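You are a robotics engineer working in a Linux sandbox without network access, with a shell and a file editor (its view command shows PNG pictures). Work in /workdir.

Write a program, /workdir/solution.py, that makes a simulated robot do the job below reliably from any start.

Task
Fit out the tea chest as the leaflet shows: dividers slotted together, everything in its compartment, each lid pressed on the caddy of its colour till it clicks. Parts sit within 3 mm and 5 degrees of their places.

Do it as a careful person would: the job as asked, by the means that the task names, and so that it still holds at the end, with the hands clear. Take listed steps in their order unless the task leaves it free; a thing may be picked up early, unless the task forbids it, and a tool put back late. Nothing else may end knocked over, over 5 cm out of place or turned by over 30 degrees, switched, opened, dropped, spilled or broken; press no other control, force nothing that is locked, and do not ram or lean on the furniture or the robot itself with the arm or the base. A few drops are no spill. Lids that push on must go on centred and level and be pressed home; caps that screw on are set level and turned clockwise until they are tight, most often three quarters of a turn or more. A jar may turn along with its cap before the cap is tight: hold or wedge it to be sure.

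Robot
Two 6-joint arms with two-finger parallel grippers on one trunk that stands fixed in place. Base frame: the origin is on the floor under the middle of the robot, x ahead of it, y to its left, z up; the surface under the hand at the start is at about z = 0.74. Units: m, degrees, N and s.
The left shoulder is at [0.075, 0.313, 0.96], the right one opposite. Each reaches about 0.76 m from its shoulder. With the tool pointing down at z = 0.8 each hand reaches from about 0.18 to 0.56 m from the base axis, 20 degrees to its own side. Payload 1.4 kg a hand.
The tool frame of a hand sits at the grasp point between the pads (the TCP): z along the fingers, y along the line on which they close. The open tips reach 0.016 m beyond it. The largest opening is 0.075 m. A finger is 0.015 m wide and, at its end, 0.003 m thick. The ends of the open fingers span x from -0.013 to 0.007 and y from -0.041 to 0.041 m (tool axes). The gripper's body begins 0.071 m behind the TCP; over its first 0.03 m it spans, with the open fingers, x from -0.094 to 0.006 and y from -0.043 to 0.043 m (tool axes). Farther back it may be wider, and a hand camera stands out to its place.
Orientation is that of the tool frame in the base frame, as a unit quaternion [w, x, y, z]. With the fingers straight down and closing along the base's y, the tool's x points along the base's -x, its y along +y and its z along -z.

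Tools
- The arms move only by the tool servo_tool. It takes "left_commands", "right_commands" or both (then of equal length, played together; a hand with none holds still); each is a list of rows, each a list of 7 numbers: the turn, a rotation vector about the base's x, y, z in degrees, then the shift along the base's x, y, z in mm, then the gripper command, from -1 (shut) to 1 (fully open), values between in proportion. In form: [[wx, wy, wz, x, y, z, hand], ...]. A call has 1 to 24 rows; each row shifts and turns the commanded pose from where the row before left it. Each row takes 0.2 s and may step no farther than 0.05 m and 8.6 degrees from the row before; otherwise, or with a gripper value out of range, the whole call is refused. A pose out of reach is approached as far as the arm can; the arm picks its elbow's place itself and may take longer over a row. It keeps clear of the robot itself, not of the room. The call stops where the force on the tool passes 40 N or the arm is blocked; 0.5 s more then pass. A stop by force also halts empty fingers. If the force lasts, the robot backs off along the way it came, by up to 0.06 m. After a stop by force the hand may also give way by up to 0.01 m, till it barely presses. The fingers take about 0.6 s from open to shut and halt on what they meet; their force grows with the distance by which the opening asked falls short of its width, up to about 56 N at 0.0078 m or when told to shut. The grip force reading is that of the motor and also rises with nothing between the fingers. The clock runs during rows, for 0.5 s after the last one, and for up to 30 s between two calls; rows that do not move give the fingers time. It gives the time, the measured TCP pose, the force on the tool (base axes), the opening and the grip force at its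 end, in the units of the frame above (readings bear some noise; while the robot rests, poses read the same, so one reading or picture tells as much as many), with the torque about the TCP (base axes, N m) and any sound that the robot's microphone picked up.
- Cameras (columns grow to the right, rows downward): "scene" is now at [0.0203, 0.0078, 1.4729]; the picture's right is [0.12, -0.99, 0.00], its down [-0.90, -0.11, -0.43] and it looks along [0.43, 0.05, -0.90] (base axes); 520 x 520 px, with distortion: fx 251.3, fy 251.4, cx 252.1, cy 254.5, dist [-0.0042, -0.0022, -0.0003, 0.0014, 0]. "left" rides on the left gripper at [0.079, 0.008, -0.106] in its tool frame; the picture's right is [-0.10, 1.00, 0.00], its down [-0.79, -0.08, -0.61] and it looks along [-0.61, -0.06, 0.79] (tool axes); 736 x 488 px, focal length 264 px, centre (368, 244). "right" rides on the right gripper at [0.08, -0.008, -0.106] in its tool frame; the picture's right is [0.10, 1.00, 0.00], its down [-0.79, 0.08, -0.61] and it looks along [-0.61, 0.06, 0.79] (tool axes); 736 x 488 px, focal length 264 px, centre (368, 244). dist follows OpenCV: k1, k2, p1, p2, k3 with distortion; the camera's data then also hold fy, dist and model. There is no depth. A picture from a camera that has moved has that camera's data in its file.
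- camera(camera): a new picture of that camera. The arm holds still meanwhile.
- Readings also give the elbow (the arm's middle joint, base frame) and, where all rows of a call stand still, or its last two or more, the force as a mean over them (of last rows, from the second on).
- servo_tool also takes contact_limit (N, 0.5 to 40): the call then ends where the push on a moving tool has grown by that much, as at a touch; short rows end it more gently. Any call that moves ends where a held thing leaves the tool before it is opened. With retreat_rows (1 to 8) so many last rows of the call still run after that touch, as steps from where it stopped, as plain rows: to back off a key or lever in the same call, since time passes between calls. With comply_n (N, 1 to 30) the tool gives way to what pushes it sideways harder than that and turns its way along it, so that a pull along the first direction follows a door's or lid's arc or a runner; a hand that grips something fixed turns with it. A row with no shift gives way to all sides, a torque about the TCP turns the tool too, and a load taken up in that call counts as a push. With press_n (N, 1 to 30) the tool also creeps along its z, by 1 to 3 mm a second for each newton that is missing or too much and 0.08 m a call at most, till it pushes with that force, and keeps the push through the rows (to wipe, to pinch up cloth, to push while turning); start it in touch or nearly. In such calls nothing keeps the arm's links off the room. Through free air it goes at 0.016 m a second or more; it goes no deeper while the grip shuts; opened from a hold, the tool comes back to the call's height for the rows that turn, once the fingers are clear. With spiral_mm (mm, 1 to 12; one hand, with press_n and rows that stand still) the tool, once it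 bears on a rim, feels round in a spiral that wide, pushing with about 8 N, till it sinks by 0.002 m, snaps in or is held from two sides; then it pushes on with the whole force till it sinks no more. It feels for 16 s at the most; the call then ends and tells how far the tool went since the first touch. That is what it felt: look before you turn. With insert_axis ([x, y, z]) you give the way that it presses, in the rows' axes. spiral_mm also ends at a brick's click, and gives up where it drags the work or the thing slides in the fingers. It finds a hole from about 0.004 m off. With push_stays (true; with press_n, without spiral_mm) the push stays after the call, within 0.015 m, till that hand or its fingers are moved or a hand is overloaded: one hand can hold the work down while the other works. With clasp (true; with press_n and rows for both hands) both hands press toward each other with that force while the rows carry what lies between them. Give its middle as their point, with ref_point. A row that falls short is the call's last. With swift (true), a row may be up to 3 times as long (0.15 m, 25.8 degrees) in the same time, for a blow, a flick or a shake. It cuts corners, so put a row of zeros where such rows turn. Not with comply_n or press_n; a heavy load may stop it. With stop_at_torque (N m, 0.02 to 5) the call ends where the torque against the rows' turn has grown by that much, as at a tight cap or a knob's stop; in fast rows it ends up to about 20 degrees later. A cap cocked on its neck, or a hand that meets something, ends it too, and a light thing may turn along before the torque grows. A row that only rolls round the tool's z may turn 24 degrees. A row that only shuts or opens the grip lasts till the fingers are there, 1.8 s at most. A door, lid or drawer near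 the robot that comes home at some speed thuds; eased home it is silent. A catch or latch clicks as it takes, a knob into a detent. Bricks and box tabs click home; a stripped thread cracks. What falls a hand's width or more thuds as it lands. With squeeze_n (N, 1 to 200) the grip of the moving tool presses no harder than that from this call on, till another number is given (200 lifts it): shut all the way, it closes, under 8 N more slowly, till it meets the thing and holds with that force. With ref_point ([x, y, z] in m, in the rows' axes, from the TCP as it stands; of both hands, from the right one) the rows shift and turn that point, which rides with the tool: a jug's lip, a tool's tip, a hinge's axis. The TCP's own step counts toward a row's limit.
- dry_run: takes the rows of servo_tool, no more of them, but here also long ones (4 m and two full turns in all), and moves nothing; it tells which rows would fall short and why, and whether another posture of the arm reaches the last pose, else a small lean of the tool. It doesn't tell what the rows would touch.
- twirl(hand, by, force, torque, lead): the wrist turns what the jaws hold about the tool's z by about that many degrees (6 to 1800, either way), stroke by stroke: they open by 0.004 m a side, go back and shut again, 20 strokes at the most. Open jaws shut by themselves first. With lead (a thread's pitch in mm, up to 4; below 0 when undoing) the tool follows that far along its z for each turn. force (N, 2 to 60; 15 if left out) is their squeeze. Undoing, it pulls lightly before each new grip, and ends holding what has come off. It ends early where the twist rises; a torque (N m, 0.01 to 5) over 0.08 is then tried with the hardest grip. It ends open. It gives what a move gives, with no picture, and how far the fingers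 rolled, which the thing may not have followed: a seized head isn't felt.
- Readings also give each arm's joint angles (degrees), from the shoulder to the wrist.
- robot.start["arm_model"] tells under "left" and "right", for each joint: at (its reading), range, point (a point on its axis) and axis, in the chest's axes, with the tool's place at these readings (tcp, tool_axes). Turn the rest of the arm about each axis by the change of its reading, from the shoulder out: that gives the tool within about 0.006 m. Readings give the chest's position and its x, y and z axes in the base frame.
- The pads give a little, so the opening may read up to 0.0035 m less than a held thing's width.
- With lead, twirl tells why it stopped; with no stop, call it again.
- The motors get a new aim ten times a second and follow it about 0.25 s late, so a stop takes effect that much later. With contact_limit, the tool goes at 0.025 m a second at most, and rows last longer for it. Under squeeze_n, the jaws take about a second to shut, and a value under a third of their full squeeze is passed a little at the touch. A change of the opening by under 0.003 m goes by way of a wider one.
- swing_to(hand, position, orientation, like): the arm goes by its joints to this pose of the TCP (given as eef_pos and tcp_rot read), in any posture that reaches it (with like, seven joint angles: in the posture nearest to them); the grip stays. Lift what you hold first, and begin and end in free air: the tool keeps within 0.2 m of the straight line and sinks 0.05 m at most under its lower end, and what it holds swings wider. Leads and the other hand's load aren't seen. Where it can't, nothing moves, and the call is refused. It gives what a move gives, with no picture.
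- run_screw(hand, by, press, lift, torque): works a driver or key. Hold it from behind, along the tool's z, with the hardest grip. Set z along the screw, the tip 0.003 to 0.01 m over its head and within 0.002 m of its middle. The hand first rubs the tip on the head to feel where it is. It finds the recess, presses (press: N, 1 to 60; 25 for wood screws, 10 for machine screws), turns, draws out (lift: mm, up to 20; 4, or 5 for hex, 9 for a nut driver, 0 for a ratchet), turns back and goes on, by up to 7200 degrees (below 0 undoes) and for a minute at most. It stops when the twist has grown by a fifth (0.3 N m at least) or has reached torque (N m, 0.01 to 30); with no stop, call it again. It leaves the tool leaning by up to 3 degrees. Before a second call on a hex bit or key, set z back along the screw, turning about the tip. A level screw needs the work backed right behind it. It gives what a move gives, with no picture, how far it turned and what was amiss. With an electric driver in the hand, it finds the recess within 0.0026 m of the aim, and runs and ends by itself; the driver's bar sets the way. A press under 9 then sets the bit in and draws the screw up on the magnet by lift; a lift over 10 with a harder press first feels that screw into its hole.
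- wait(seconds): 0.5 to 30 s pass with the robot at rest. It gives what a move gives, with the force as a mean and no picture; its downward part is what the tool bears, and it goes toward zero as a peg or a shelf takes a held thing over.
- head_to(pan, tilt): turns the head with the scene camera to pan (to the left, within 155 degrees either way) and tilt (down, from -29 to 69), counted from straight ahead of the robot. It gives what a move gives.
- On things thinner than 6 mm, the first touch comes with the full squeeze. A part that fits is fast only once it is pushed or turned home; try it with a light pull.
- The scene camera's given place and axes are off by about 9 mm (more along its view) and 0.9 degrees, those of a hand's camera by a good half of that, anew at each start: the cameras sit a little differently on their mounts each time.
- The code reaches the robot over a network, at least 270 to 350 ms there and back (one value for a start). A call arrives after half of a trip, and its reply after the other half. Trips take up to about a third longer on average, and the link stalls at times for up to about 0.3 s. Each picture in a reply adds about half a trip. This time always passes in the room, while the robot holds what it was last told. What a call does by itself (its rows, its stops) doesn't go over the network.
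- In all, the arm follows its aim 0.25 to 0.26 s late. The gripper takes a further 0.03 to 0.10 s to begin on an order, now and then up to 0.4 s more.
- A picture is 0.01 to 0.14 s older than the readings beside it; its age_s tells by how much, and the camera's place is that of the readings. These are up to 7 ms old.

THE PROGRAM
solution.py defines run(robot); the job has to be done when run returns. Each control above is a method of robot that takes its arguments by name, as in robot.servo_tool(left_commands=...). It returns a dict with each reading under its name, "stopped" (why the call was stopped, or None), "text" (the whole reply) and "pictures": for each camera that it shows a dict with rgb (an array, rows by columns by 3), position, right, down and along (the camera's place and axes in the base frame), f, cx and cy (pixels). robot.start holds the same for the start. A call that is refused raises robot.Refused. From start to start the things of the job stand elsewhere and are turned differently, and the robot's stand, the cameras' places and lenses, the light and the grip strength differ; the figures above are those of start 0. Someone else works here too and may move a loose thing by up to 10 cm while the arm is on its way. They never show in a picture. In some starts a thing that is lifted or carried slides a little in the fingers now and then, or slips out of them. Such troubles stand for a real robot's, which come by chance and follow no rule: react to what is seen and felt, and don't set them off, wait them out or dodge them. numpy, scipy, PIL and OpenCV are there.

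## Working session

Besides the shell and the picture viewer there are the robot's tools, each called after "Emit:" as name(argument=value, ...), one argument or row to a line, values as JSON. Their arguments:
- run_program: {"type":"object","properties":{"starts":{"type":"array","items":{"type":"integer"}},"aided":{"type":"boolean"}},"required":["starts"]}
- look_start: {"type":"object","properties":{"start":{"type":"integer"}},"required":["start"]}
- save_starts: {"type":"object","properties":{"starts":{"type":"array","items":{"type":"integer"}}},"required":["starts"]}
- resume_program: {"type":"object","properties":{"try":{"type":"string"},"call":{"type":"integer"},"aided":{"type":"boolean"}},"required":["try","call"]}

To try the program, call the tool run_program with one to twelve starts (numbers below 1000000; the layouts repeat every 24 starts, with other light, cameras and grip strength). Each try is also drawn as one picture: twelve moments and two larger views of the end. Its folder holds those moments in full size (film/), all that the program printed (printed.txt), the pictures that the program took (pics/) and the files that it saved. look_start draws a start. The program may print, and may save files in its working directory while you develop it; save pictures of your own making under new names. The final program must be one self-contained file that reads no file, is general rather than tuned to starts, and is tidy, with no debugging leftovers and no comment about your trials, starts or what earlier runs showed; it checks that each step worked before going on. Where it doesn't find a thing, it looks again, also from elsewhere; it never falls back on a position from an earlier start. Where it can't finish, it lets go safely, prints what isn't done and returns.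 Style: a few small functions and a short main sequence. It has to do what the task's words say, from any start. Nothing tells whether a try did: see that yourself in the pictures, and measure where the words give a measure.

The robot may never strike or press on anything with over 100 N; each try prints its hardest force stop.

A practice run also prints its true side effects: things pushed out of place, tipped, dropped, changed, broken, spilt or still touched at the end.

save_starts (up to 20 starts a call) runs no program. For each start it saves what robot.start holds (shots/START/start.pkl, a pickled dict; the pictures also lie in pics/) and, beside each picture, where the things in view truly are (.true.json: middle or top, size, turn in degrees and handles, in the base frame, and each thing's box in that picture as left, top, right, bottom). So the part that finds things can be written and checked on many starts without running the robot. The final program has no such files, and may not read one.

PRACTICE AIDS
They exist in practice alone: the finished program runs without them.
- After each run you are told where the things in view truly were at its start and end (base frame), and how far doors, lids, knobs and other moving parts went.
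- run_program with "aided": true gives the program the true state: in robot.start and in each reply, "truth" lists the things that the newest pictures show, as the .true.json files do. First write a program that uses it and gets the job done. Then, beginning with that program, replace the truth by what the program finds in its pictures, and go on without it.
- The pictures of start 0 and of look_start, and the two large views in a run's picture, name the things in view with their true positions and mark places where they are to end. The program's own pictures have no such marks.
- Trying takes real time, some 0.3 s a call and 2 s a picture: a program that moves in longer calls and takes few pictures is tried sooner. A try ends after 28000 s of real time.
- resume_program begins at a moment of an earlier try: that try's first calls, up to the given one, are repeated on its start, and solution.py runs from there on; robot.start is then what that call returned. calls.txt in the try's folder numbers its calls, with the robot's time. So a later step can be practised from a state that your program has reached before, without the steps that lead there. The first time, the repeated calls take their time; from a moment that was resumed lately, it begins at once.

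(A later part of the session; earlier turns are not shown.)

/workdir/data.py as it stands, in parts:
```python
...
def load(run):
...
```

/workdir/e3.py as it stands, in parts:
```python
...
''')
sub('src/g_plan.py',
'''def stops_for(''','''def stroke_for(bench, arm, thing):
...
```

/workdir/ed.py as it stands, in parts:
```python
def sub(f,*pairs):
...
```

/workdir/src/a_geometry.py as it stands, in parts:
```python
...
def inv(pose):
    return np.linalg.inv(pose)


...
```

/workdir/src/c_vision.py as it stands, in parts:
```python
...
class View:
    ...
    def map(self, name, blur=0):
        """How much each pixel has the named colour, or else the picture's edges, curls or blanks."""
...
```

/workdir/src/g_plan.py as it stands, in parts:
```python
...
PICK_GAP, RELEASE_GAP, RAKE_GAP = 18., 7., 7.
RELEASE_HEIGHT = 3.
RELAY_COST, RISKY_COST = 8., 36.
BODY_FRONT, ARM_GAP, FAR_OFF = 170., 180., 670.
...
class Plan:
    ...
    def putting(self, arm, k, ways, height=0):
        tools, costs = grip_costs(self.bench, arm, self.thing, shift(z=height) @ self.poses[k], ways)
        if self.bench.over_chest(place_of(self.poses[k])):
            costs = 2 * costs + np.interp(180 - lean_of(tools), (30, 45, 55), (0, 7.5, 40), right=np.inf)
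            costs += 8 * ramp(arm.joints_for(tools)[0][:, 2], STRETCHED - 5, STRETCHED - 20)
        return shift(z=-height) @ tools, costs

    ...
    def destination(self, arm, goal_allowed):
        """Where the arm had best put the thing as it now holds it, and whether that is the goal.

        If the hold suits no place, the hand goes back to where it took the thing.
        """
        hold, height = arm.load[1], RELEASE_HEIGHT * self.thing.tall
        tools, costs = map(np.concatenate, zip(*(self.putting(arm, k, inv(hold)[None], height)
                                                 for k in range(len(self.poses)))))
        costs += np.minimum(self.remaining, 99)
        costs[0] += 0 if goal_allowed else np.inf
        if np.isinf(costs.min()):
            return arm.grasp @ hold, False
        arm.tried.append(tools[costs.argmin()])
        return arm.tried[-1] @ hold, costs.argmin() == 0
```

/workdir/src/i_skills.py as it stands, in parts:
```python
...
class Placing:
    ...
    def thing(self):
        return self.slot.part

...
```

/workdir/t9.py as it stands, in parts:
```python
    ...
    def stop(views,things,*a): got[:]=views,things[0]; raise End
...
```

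```bash
cd /workdir && cat src/i_skills.py
```

```text
# ---------------------------------------------------------------- taking and placing

def looking_down(tool):
    """The pose, tilted forward so little that the hand's camera sees what is under the fingers."""
    return tool @ turn(Y, max(0, np.degrees(np.arctan2(-tool[Z, X], -tool[Z, Z])) - 48))


def straddle(bench, arm, thing, way):
    """Lowers the open fingers round the thing. Gives the tool pose at which it is to be gripped."""
    arm.slide(thing.pose @ way, 8)
    for _ in range(4):
        arm.settle(thing.pose @ way, 1.5, 3)
        if shaky := arm.shakiness(arm.joints):
            bench.sight(arm, thing, 4, 4)
        miss = norm(place_of(thing.pose @ way) - place_of(arm.tool))
        if miss < 3 or not shaky:
            break
    if miss > 6:
        raise Setback(f"the fingers do not get round the {thing}")
    return thing.pose @ way


def take(bench, arm, plan):
    """Looks at the thing from above and from close by, and grips it."""
    thing = plan.thing
    arm.set_grip(FULL_OPENING)
    arm.travel(arm.lookout(looking_down(plan.taking(arm)[2])))
    bench.sight(arm, thing, 8, 4)
    cost, way, grasp = plan.taking(arm)
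    LOG('take', thing, arm.name, cost, 'tilt', 180 - lean_of(grasp), 180 - lean_of(way), 'at', untwist(thing.pose))
    if np.isinf(cost):
        raise Setback(f"the {arm.name} hand cannot get at the {thing}")
    thing.pose = grasp @ inv(way)
    arm.tried.append(grasp)
    width = thing.size[pinched_axis(thing.pose, grasp)]
    opening = width + bench.gap_at(thing.pose)
    tips = apply(grasp, finger_sections(opening)[:, 0].reshape(-1, 3))[:, Z].min()
    above = shift(z=2 * thing.middle()[Z, 3] - thing.bottom(thing.pose) + 9 - tips)
    arm.set_grip(opening)
    if norm(step_between(arm.tool, grasp) * [.5, .5, 0, 1, 1, 1]) > 15:
        arm.travel(above @ grasp)
    else:
        arm.slide(above @ grasp)
    bench.sight(arm, thing, 3, 2)
    arm.settle(above @ thing.pose @ way, bench.gap_at(thing.pose) / 7, 5)
    grasp = straddle(bench, arm, thing, way)
    persist(arm.grip_now, 0)
    LOG('gripped', thing, arm.opening, step_between(grasp, arm.tool))
    if not width * .93 - 1.8 < arm.opening < width + 2.5:
        arm.grip_now(opening)
        raise thing.lose("was missed")
    thing.stowed, thing.taken_at = False, thing.pose
    arm.grasp, arm.goes_left = arm.tool, 4 if "divider" in thing.kind else 2
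    arm.load = thing, twist(untwist(inv(arm.tool) @ grasp) * IN_PLANE) @ inv(way)


def let_go(bench, arm, stowed=False):
    """Opens the fingers as far as there is room, and draws the hand up."""
    thing, arm.load = arm.load[0], None
    thing.stowed = stowed
    arm.grip_now(thing.size[pinched_axis(thing.pose, arm.tool)] + bench.gap_at(thing.pose))
    arm.rise()


def put_down(bench, arm, pose):
    """Puts the load on the table. If that fails, the place stays marked as doubtful."""
    thing = arm.load[0]
    bench.doubtful.append(place_of(pose))
    for _ in range(3):
        arm.travel(arm.holding(shift(z=25) @ pose))
        arm.settle(arm.holding(shift(z=23) @ pose), .6 if "divider" in thing.kind else 3)
        arm.lean(arm.holding(shift(z=-2.5) @ pose), 5)
        if thing.bottom(thing.pose) < thing.bottom(pose) + 6:
            break
    bench.doubtful.pop()
    let_go(bench, arm)
    thing.pose = shift(*(place_of(thing.pose) - place_of(pose))[:2]) @ pose


def rake_in(arm, start, lid):
    """Sweeps the load round the far side of a lid, which draws the lid nearer."""
    push = unit((place_of(lid.pose) - place_of(start)) * [1, 1, 0])
    arm.travel(arm.holding(shift(z=22) @ start))
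    arm.settle(arm.holding(shift(z=20) @ start), 2)
    arm.slide(arm.holding(start), 8)
    arm.settle(arm.holding(start), 2, 3)
    lid.pose = shift(*38 * push) @ lid.pose
    arm.slide(arm.holding(shift(*48 * push - 8 * arm.inward(lid.pose)) @ start), 5)


def roll_in(bench, arm, thing):
    """Strokes a toppled thing with the fingertips, which rolls it nearer."""
    bench.other(arm).park()
    arm.set_grip(FULL_OPENING)
    arm.travel(arm.lookout(looking_down(stroke_start(bench, arm, thing)[1])))
    bench.sight(arm, thing, 8, 4)
    cost, start = stroke_start(bench, arm, thing)
    LOG('roll', thing, cost, place_of(thing.middle()), thing.pose[:3, Z], place_of(start), 180 - lean_of(start))
    if np.isinf(cost):
        raise Setback(f"the {arm.name} hand cannot get at the {thing}")
    arm.set_grip(4)
    arm.travel(shift(z=24) @ start)
    arm.settle(shift(z=14) @ start, 2)
    arm.lean(start, 5)
    arm.lean(shift(*45 * arm.inward(start)) @ start, 4)
    raise thing.lose("has been rolled nearer")


class Placing:
    """An arm bringing its load to its seat in the chest."""

    def __init__(self, bench, arm, slot, pose):
        """Of the turns that the load may have in its place, the seat has that of the pose."""
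        self.bench, self.arm, self.slot = bench, arm, slot
        bench.assign(slot, arm.load[0])
        heading = heading_of(inv(bench.chest.pose @ slot.place) @ pose)
        self.heading = heading if slot.part.round else 90 * round(heading / 90)

    @property
    def thing(self):
        return self.slot.part

    @property
    def seat(self):
        return self.bench.chest.pose @ self.slot.place @ turn(Z, self.heading)

    def at(self, offset):
        """The tool pose at which the load is off its seat by the offset."""
        return self.arm.holding(self.seat @ offset)

    def over(self, height):
        return self.at(shift(z=height))

    def offset(self):
        return inv(self.seat) @ self.thing.pose

    def heights(self):
        """How high both ends of the load's foot are over the seat."""
        return apply(self.offset(), np.outer((-.5, .5), (self.thing.size[X], 0, 0)))[:, Z]

    def approach(self):
        """Carries the load over its seat, and looks at both. Gives the picture."""
        self.arm.travel(self.arm.lookout(self.over(0)))
        view = self.bench.measure(self.arm)
        lowest = self.over(RELEASE_HEIGHT * self.thing.tall)
        if np.isinf(tool_costs(self.bench, self.arm, self.thing, self.seat, lowest[None], 1)[0]):
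            raise Setback(f"the {self.thing} has shifted in the fingers")
        return view

    def watcher(self):
        """Brings the other hand's camera to where it sees the load from the side, and the chest."""
        watcher, holder = self.bench.other(self.arm), hand_solids(self.arm.tool, self.arm.opening)
        points = np.vstack([self.thing.corners(), self.bench.chest.corners()])
        tools = vantages(watcher, self.bench.chest)
        eyes = place_of(tools @ watcher.mount)
        rays = apply(inv(self.thing.middle(self.seat @ shift(z=DEPTH))), eyes)
        room = distances(apply(tools, hand_points(FULL_OPENING)[::2]), holder + self.thing.solids()).min(1)
        merits = 400 * in_sight(watcher, tools, points).mean(1) + 250 * np.minimum(abs(unit(rays)[:, Y]), .7)
        merits -= norm(rays) + 1e3 * (room < 60) + 100 * watcher.staleness(tools)
        for joints in (self.arm.joints, self.arm.joints_for(self.over(0))[0]):
            merits -= 200 * ramp(arm_gap(watcher.side, watcher.joints_for(tools)[0], joints), ARM_GAP + 5, ARM_GAP - 30)
        best = np.argsort(-merits)[:40]
        watcher.tried.append(tools[max(best, key=lambda k: merits[k] - 400 * hidden(eyes[k], points, holder).mean())])
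        watcher.set_grip(FULL_OPENING)
        watcher.travel(watcher.tried[-1])
        return watcher

    def enter(self, watcher):
        """Lines a divider up over its grooves and dips it, aiming a little aside if it is caught."""
        outward = unit(apply(inv(self.seat), shoulder(self.arm.side))[:2] * -1)
        aim = first = outward * [-.8, 0]
        for _ in range(8):
            self.arm.slide(self.at(shift(*aim, DEPTH + 8)), 8)
            self.bench.measure(self.arm, watcher)
            LOG('hover', untwist(self.offset()), self.heights() - DEPTH)
            self.arm.settle(self.at(shift(*aim, DEPTH + 6)), .5, 9)
            LOG('aimed', untwist(inv(shift(*aim)) @ self.offset()), aim[0], aim[1], aim[1])
            self.arm.lean(self.at(shift(*aim, DEPTH - 14)), 7)
            self.bench.measure(self.arm, watcher)
            LOG('entered', untwist(self.offset()), self.heights() - DEPTH)
            if self.heights().max() < DEPTH - 6:
                return
            aim = np.clip(aim - .3 * self.offset()[:2, 3].clip(-2, 2), first - 1.2, first + 1.2)
        raise Setback(f"the {self.thing} does not find its grooves")

    def slot_in(self):
        """Enters a divider in its grooves, pushes it home, and looks at it once it is let go."""
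        bench, arm, watcher = self.bench, self.arm, self.watcher()
        self.enter(watcher)
        for _ in range(3):
            arm.lean(self.over(-3), 3)
            bench.measure(arm, watcher)
            LOG('down', untwist(self.offset()), self.heights())
            if not 3 < self.heights().max() < DEPTH - 6:
                break
        if self.heights().max() > 6:
            raise Setback(f"the {self.thing} does not go down")
        let_go(bench, arm)
        view = bench.look_at_chest(watcher)
        fit = Fit(view, self.thing.edges, self.seat, self.thing.middle(self.seat), (.5, .1, 3, .1, 2, .1),
                  bench.screens(view, self.thing))
        SHOW(view, fit, 'seated')
        self.thing.pose = fit.pose
        LOG('seated', untwist(self.offset()), self.heights(), fit.quality, fit.shown)
        if not fit.found():
            raise self.thing.lose("is not in its grooves")
        if self.heights().max() > 2.5:
            raise Setback(f"the {self.thing} has not gone home")
        self.thing.pose, self.thing.stowed = self.seat, True

    def lower_in(self):
        """Lowers a caddy, a jar or the carton into its compartment."""
        self.arm.slide(self.over(DEPTH + 7))
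        self.bench.measure(self.arm)
        self.arm.settle(self.over(DEPTH + 4))
        self.arm.lean(self.over(DEPTH - 20), 4)
        if self.heights().mean() > DEPTH - 11:
            raise Setback(f"the {self.thing} has caught on an edge")

    def press_on(self, view):
        """Sets a lid on its caddy, and presses it till it clicks."""
        bench, arm, caddy = self.bench, self.arm, self.bench.part("caddy", self.thing.colour)

        def on_caddy(height):
            return self.at(shift(*place_of(inv(self.seat) @ caddy.pose)[:2], height))

        bench.check(view, caddy)
        arm.slide(on_caddy(18))
        bench.measure(arm)
        arm.settle(on_caddy(14), .5)
        TRUTH('over', bench, self.thing)
        arm.clicked = False
        with contextlib.suppress(Setback):
            arm.lean(on_caddy(1), 2)
            LOG('on caddy', untwist(self.offset()))
            TRUTH('on', bench, self.thing)
            for force in (6, 12, 17, 22):
                on_rim = force > 6 and self.heights().mean() > 4.5
                if not (arm.clicked or on_rim):
                    arm.press(force)
                    LOG('pressed', untwist(self.offset()))
        if not (arm.clicked and arm.load):
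            raise Setback(f"the {self.thing} has not clicked")
        bench.join(self.slot, arm)
        arm.press(2)
        bench.measure_standing(arm)

    def set_down(self):
        """Centres the load just over its seat, lets it go, and looks where it has come to rest."""
        bench, arm, aim = self.bench, self.arm, self.arm.allowances[self.thing.kind]
        arm.slide(self.at(shift(*aim, RELEASE_HEIGHT + 1)), 8)
        if self.heights().mean() < 18:
            with contextlib.suppress(Setback):
                bench.look_at_chest(arm)
                arm.settle(self.at(shift(*aim, RELEASE_HEIGHT)), .5)
        LOG('release', arm.load and untwist(self.offset()), aim)
        if not arm.load or self.heights().mean() > 8:
            raise Setback(f"the {self.thing} has not come down to its seat")
        let_go(bench, arm, stowed=True)
        released = self.offset()[:2, 3]
        self.thing.pose = self.seat @ shift(*released)
        if bench.check(bench.look_at_chest(arm), self.thing):
            arm.allowances[self.thing.kind] = np.clip(aim + .25 * (released - self.offset()[:2, 3] - aim), -2, 2)
        else:
            bench.review()
```

```bash
cd /workdir && sed -n 1,110p src/b_shapes.py && cat src/z_main.py m_far_tail.py
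```

```text
# ---------------------------------------------------------------- shapes

# Colours as hue, its spread, and the ranges of saturation and of brightness (table = 1).
COLOURS = {
    "brown": (25, 9, (.17, .8), (.04, .85)), "wood": (44, 6, (.35, 1.15), (.15, 1.6)),
    "green": (136, 22, (.3, 9), (.08, 9)), "yellow": (55, 7, (.85, 9), (.15, 9)),
    "red": (4, 9, (.55, 9), (.15, 9)), "blue": (211, 16, (.35, 9), (.08, 9)),
    "purple": (280, 18, (.25, 9), (.08, 9)), "pink": (-24, 13, (.2, .75), (.2, 9)),
    "amber": (41, 7, (.95, 9), (.15, 9)), "dark": (0, 999, (-1, .6), (-1, .33)),
    "white": (0, 999, (-1, .2), (.4, 9)), "honey": (39, 6, (.5, 9), (.15, 9)),
    "grey": (0, 999, (-1, .45), (-1, .52)),
}
EDGE_STEP = 3.
CIRCLE = turn(Z, np.arange(0, 360, 8))[:, :3, X]


def samples(points, along, outward, colour):
    """Edge samples as rows: point, direction, the side facing out, and the colour inside."""
    rows = np.empty((len(points), 10))
    rows[:, :3], rows[:, 3:6], rows[:, 6:9] = points, along, outward
    rows[:, 9] = list(COLOURS).index(colour) if colour else -1
    return [rows]


def line(start, end, outward, colour=None, step=EDGE_STEP):
    span = np.subtract(end, start)
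    count = int(np.clip(norm(span) / step, 2, 50))
    return samples(start + np.outer((np.arange(count) + .5) / count, span), unit(span), outward, colour)


def box_edges(eye, low, high, colour):
    """The edges of a box that show from the eye; those of its outline bear its colour."""
    corners, edges = np.array([low, high], float), []
    for along, i, j in itertools.product(range(3), (0, 1), (0, 1)):
        a, b = (along + 1) % 3, (along + 2) % 3
        ends, outward = corners.copy(), np.zeros(3)
        ends[:, a], ends[:, b] = corners[i, a], corners[j, b]
        outward[a], outward[b] = 2 * i - 1, 2 * j - 1
        ray = eye - ends.mean(0)
        widths = (ray * outward)[[a, b]] * (corners[1] - corners[0])[[b, a]] / (ray @ ray)
        if widths.min() > .012:
            edges += line(*ends, outward, step=2 * EDGE_STEP)
        elif widths.max() > 0 > widths.min():
            edges += line(*ends, outward, colour)
    return edges


def rim_edges(eye, radius, height, up, colour, cap=None, flat=True):
    """The circle that ends a cylinder at its top (up = 1) or foot; if flat, an end face shows."""
    points, along = CIRCLE * radius + [0, 0, height], np.cross([0, 0, 1], CIRCLE)
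    near = np.sum((eye - points) * CIRCLE, 1) > 0
    if not flat or (eye[Z] - height) * up <= 0:
        return samples(points[near], along[near], (0, 0, up), colour)
    return (samples(points[near], along[near], CIRCLE[near], None if cap == colour else cap)
            + samples(points[~near], along[~near], CIRCLE[~near], cap))


def wall_edges(eye, radius, low, high, colour):
    """The two straight outlines of a cylinder."""
    if norm(eye[:2]) < 1.2 * radius:
        return []
    edges, spread = [], np.arccos(radius / norm(eye[:2]))
    for angle in np.arctan2(eye[Y], eye[X]) + np.array([spread, -spread]):
        radial = np.array([np.cos(angle), np.sin(angle), 0])
        edges += line(radial * radius + [0, 0, low], radial * radius + [0, 0, high], radial, colour)
    return edges


def chest_edges(eye, colour):
    edges = box_edges(eye, (-64.85, -149, 0), (64.85, 149, 45.2), colour)
    if -65 - eye[X] > .25 * norm(eye) ** 2 / 200:
        corners = np.array([(-65.6, y, z) for y, z in ((-40, 11.6), (40, 11.6), (40, 34.7), (-40, 34.7))])
        for start, end in zip(corners, np.roll(corners, 1, 0)):
            edges += line(start, end, (start + end) / 2 - corners.mean(0), "wood")
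    return edges


def long_edges(eye, colour):
    return box_edges(eye, (-141.5, -2, 0), (141.5, 2, 38), colour)


def short_edges(eye, colour):
    return box_edges(eye, (-57.5, -2, 0), (57.5, 2, 38), colour)


def carton_edges(eye, colour):
    return box_edges(eye, (-23.3, -23.3, 0), (23.3, 23.3, 57.8), colour)


def lid_edges(eye, colour):
    return (wall_edges(eye, 23.75, 0, 15, colour) + rim_edges(eye, 23.7, -.6, -1, colour, colour)
            + rim_edges(eye, 23.15, 15.3, 1, colour, colour))


def tin_edges(eye, colour):
    """A caddy's body, with the label round its waist."""
    return (rim_edges(eye, 22.9, 1.2, -1, colour) + wall_edges(eye, 23, 1, 10, colour)
            + rim_edges(eye, 23, 11.65, 1, colour, flat=False) + wall_edges(eye, 23, 12, 33, None)
            + rim_edges(eye, 23, 33.45, -1, colour, flat=False) + wall_edges(eye, 23, 34, 48, colour))


def caddy_edges(eye, colour):
    return (tin_edges(eye, colour) + rim_edges(eye, 23, 48.8, 1, colour, flat=False)
            + wall_edges(eye, 21.5, 50, 58, None) + rim_edges(eye, 19.65, 59.5, 1, None, "dark"))


def closed_caddy_edges(eye, colour):
    return (tin_edges(eye, colour) + wall_edges(eye, 23.75, 50, 65, colour)


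# ---------------------------------------------------------------- the job

def easiest(bench, goals):
    """The cost, the arm and the plan that bring one of the things to its goal most easily."""
    plans = [Plan(bench, thing, goal) for thing, goal in goals.items()]
    options = [(plan.taking(arm)[0], arm, plan) for plan in plans for arm in bench.arms]
    LOG('PLAN', [(str(plan.thing), arm.name, round(float(cost), 1)) for cost, arm, plan in options])
    return min(options, key=lambda option: option[0], default=(np.inf, None, None))


def helpers(bench, thing, cost):
    """Things to move first if one is hard to get at, with their goals: rakes for a far lid, then neighbours."""
    loose, arm = bench.loose_parts(thing), bench.nearer_arm(thing)
    if thing.kind == "lid" and cost > RISKY_COST and bench.far_off(thing):
        yield {part: rake_start(bench, arm, part, thing) for part in loose if part.kind in ("jar", "caddy")}
    gaps = {part: distances(place_of(part.middle()), thing.solids()) for part in loose if "divider" not in part.kind}
    for part in sorted(gaps, key=gaps.get):
        if np.isinf(cost) and gaps[part] < 140:
            yield {part: bench.seat_for(part)}


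def choose(bench, slot):
    """The arm and the plan for the slot's part, or for a helper if that is hard to get at."""
    parts = [slot.part] if slot.filled() else [part for part in bench.parts if slot.suits(part) and not part.stowed]
    patience = 5 if all(part.pose is None for part in parts) else 2
    for part in bench.parts:
        if part.pose is None and part.searches < (patience if part in parts else 1):
            bench.search(part)
    parts = [part for part in parts if part.pose is not None]
    direct = easiest(bench, {part: bench.seat_for(part, slot) for part in parts})
    detours = helpers(bench, parts[0], direct[0]) if parts and not slot.filled() else []
    for cost, arm, plan in itertools.chain((easiest(bench, goals) for goals in detours), [direct]):
        if np.isfinite(cost):
            return arm, plan
    for part in parts:
        arm = bench.nearer_arm(part)
        if part.tall and part.toppled and bench.far_off(part) and np.isfinite(stroke_start(bench, arm, part)[0]):
            roll_in(bench, arm, part)
    slot.blocked = not parts or parts[0].searches > 1 or slot.filled()
    if not slot.blocked:
        parts[0].pose = None
    raise Setback(f"no {slot.colour} {slot.kind} is within reach")


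def stow(bench, arm, slot, pose):
    """Brings the arm's load from above into its slot."""
    placing = Placing(bench, arm, slot, pose)
    view = placing.approach()
    if "divider" in slot.kind:
        return placing.slot_in()
    placing.press_on(view) if slot.kind == "lid" else placing.lower_in()
    placing.set_down()


def amend(bench, arm, slot):
    """Centres a part that stands in its compartment, and that the arm has gripped there."""
    placing = Placing(bench, arm, slot, arm.load[0].pose)
    slot.tolerance += .1
    bench.measure_standing(arm)
    placing.set_down()


def advance(bench, slot):
    """Brings the slot's part one step on: nearer, to a stop on the table, into the chest, or to rights."""
    for arm in bench.arms:
        arm.rise()
    if bench.chest_lost:
        bench.search_chest()
    arm, amending = next((arm for arm in bench.arms if arm.load), None), slot.filled()
    arm, plan = (arm, Plan(bench, arm.load[0], bench.seat_for(arm.load[0], slot))) if arm else choose(bench, slot)
    bench.other(arm).park()
    if not arm.load:
        take(bench, arm, plan)
    if amending:
        return amend(bench, arm, slot)
    raking = not bench.over_chest(place_of(plan.poses[0]))
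    pose, final = plan.destination(arm, arm.goes_left > 0 and (raking or slot.suits(plan.thing)))
    LOG('destination', final, untwist(pose), 'tilt', 180 - lean_of(arm.holding(pose)), 'margin', arm.joints_for(arm.holding(pose))[1])
    arm.goes_left -= 1
    if not final:
        put_down(bench, arm, pose)
    elif raking:
        rake_in(arm, pose, bench.part("lid", slot.colour))
    else:
        stow(bench, arm, slot, pose)


def fill(bench, slot):
    """Works on a slot till its part sits well, or it is time to give up. Tells whether it does."""
    slot.blocked = False
    for arm in bench.arms:
        arm.tried = []
    for _ in range(min(10, slot.steps_left)):
        slot.steps_left -= 1
        attempt(advance, bench, slot)
        if slot.done(bench.chest) or slot.blocked or not bench.ready(slot):
            break
    LOG('DONE' if slot.done(bench.chest) else 'FAILED', slot, 26 - slot.steps_left, slot.filled() and slot.miss(bench.chest))
    return slot.done(bench.chest)


def withdraw(bench):
    """Puts down what a hand still holds, and takes the hands away."""
    for arm in sorted(bench.arms, key=lambda arm: arm.load is not None):
        if arm.load:
            pose, _ = Plan(bench, arm.load[0], bench.seat_for(arm.load[0])).destination(arm, False)
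            put_down(bench, arm, pose)
        arm.rise()
        arm.park()


def fill_all(bench):
    """Fills the slots in the leaflet's order. One that fails has its turn again after the next success."""
    failed = []
    while waiting := [slot for slot in bench.slots
                      if slot not in failed and bench.ready(slot) and not slot.done(bench.chest)]:
        failed = [] if fill(bench, waiting[0]) else failed + waiting[:1]
        if failed and not persist(withdraw, bench):
            return


def fit_out(bench):
    """Fills the slots, looks the whole over, and mends what is amiss."""
    for _ in range(5):
        fill_all(bench)
        if persist(withdraw, bench):
            persist(bench.review)
        for slot in bench.slots:
            slot.tolerance = max(slot.tolerance, 2.3)
        if all(slot.done(bench.chest) or slot.blocked or not (slot.steps_left and bench.ready(slot))
               for slot in bench.slots):
            return


def run(robot):
    bench = Bench(robot)
    if persist(bench.get_to_know):
        fit_out(bench)
    persist(withdraw, bench)
    for slot in bench.slots:
        if not slot.done(bench.chest):
            print(f"Not done: the {slot}.")


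def run(robot):
    bench = Bench(robot)
    persist(bench.get_to_know)
    for p in bench.parts: p.searches = 9 * (p.pose is None)
    far = lambda p: norm((place_of(p.middle()) - shoulder(bench.nearer_arm(p).side))[:2])
    part = max((p for p in bench.parts if p.tall and p.pose is not None), key=far)
    slot = next(s for s in bench.slots if s.suits(part))
    for p in bench.parts:
        if p is not part and slot.suits(p): p.stowed = True
    for _ in range(7):
        LOG('TEST', part, part.pose is not None and (place_of(part.middle()), far(part)), [(t['name'], t['centre']) for t in _last[0].get('truth') or [] if t['centre'][0] > .72])
        attempt(advance, bench, slot)
        if slot.blocked or part.pose is not None and part.pose[X, 3] < 620:
            break
```

```bash
cd /workdir && cat > /tmp/e1.py <<'EOF'
from ed import sub
sub('src/g_plan.py', '''        If the hold suits no place, the hand goes back to where it took the thing.
        """
        hold, height = arm.load[1], RELEASE_HEIGHT * self.thing.tall
        tools, costs = map(np.concatenate, zip(*(self.putting(arm, k, inv(hold)[None], height)
                                                 for k in range(len(self.poses)))))
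        costs += np.minimum(self.remaining, 99)
        costs[0] += 0 if goal_allowed else np.inf
        if np.isinf(costs.min()):
            return arm.grasp @ hold, False
        arm.tried.append(tools[costs.argmin()])
        return arm.tried[-1] @ hold, costs.argmin() == 0
''', '''        A hold that is a little low will still do for a stop.
        If the hold suits no place, the hand goes back to where it took the thing.
        """
        hold = arm.load[1]
        for leeway in (0, 4, 8) if self.thing.tall else (0,):
            height = RELEASE_HEIGHT * self.thing.tall + leeway
            tools, costs = map(np.concatenate, zip(*(self.putting(arm, k, inv(hold)[None], height)
                                                     for k in range(len(self.poses)))))
            costs += np.minimum(self.remaining, 99)
            costs[0] += 0 if goal_allowed and not leeway else np.inf
            if np.isfinite(costs.min()):
                arm.tried.append(tools[costs.argmin()])
                return arm.tried[-1] @ hold, costs.argmin() == 0
        return arm.grasp @ hold, False
''')
sub('src/i_skills.py', '''    if not width * .93 - 1.8 < arm.opening < width + 2.5:
''', '''    narrowest = NECK_WIDTH if thing.kind == "caddy" and not thing.toppled else width
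    if not narrowest * .93 - 1.8 < arm.opening < width + 2.5:
''')
sub('src/g_plan.py', '''RELEASE_HEIGHT = 3.
''', '''RELEASE_HEIGHT, NECK_WIDTH = 3., 43.
''')
EOF
PYTHONPATH=/workdir python3 /tmp/e1.py && grep -n "opening" src/d_arm.py src/h_bench.py | head -30; cat mk.sh; sh mk.sh; (timeout 250 python3 mock2.py 2 20 | tail -12)
```

```text
src/d_arm.py:69:        self.opening = reply[f"{self.name}_grip_width"] * 1000
src/d_arm.py:132:        points = hand_points(self.opening)
src/d_arm.py:160:            if self.load and self.opening < .7 * self.load[0].size[Y] - 1.5:
src/d_arm.py:285:    def set_grip(self, opening):
src/d_arm.py:286:        """The opening that the fingers take with the next move."""
src/d_arm.py:287:        self.grip = float(np.clip(2 * opening / FULL_OPENING - 1, -1, 1))
src/d_arm.py:289:    def grip_now(self, opening):
src/d_arm.py:290:        self.set_grip(opening)
src/d_arm.py:309:        view.cover(self.tool, self.opening)
src/h_bench.py:145:        return self.solids(*but) + hand_solids(other.tool, other.opening)
src/h_bench.py:257:                      self.screens(view, thing) + hand_solids(arm.tool, arm.opening))
# usage: sh mk.sh [main file]
cat src/[a-y]_*.py ${1:-src/z_main.py} zdev.py > solution.py; python3 -m py_compile solution.py
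2 [ 514. -117.] wolo:r24(30@-59)>25(36) wosh:r24(25)>24(64) wosh:r39(12)>39(52) wosh:l29(27)>29(18) wosh:l24(34)>24(42) grca:r72(4)>71(24),l29(56)>29(45) yeca:r19(58)>19(32) reca:r39(29)>39(71) blca:r19(28)>19(42) puca:r49(32)>49(39),r20(52)>19(42) grcl:r29(23)>29(46) yecl:r19(54)>19(27) recl:r19(57)>19(40) blcl:r14(48)>14(31) pucl:r14(58)>14(32) pica:l9(32)>9(35),r9(46)>9(34) amja:l9(40)>9(35),r4(38)>4(31) whja:l39(70)>39(20) whja:l29(34)>30(55) amja:l44(31)>45(66) calls 279 pics 175 rows 2105 cpu 10
20 [564. -17.] wolo:l29(43@-116)>30(16) wosh:l44(27)>44(21) wosh:l34(34)>34(31) wosh:l24(45)>24(31) wosh:l19(53)>19(41) grca:r15(51)>15(33),l29(70)>29(45) yeca:r15(42)>15(33),l29(70)>29(20) reca:r55(30)>55(57),l39(49)>39(21) blca:r72(6)>72(35),r40(47)>40(27) puca:r35(60)>35(22) grcl:r25(34)>25(51),l29(60)>29(36) yecl:l39(20)>39(51) recl:l39(61)>39(28) blcl:r40(55)>40(24) pucl:r35(64)>35(24) pica:l29(60)>29(27) amja:l19(43)>19(57),r25(44)>25(40) whja:l34(33)>34(28) whja:l59(15)>59(44),l29(52)>29(55) amja:l54(26)>54(34),l19(52)>19(41) calls 320 pics 191 rows 2362 cpu 11
```

```bash
cd /workdir && python3 fin.py solution.py && cp solution.py final_040.py && rm -rf old/src_040 && cp -r src old/src_040 && wc -l solution.py && grep -n -i -E "LOG|TRUTH|SHOW|open\(|start [0-9]|trial" solution.py | head
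```

```text
unread attrs set() lines 2143 long []
2143 solution.py
221:    """The edges of a box that show from the eye; those of its outline bear its colour."""
238:    """The circle that ends a cylinder at its top (up = 1) or foot; if flat, an end face shows."""
496:    def shows(self, pixels):
531:        smooth = np.log(cv2.GaussianBlur(self.map("smooth"), (0, 0), .6) + .06)
547:            red, green, blue = cv2.split(np.log(self.map("smooth") + .04))
614:        clear = view.shows(track)
616:        shown = clear[:, middle - 4:middle + 5].all(1)
617:        weight = shown * clear[at[0], at[1] + 2] * (merit[at] > 0) * np.maximum(ramp(strength[at], 0, .08), .3)
620:        return pixels, normals, np.where(weight > 0, offset, 0), weight, shown, tint
627:    The result has the pose, the share of the samples that show, and the share of these that
```

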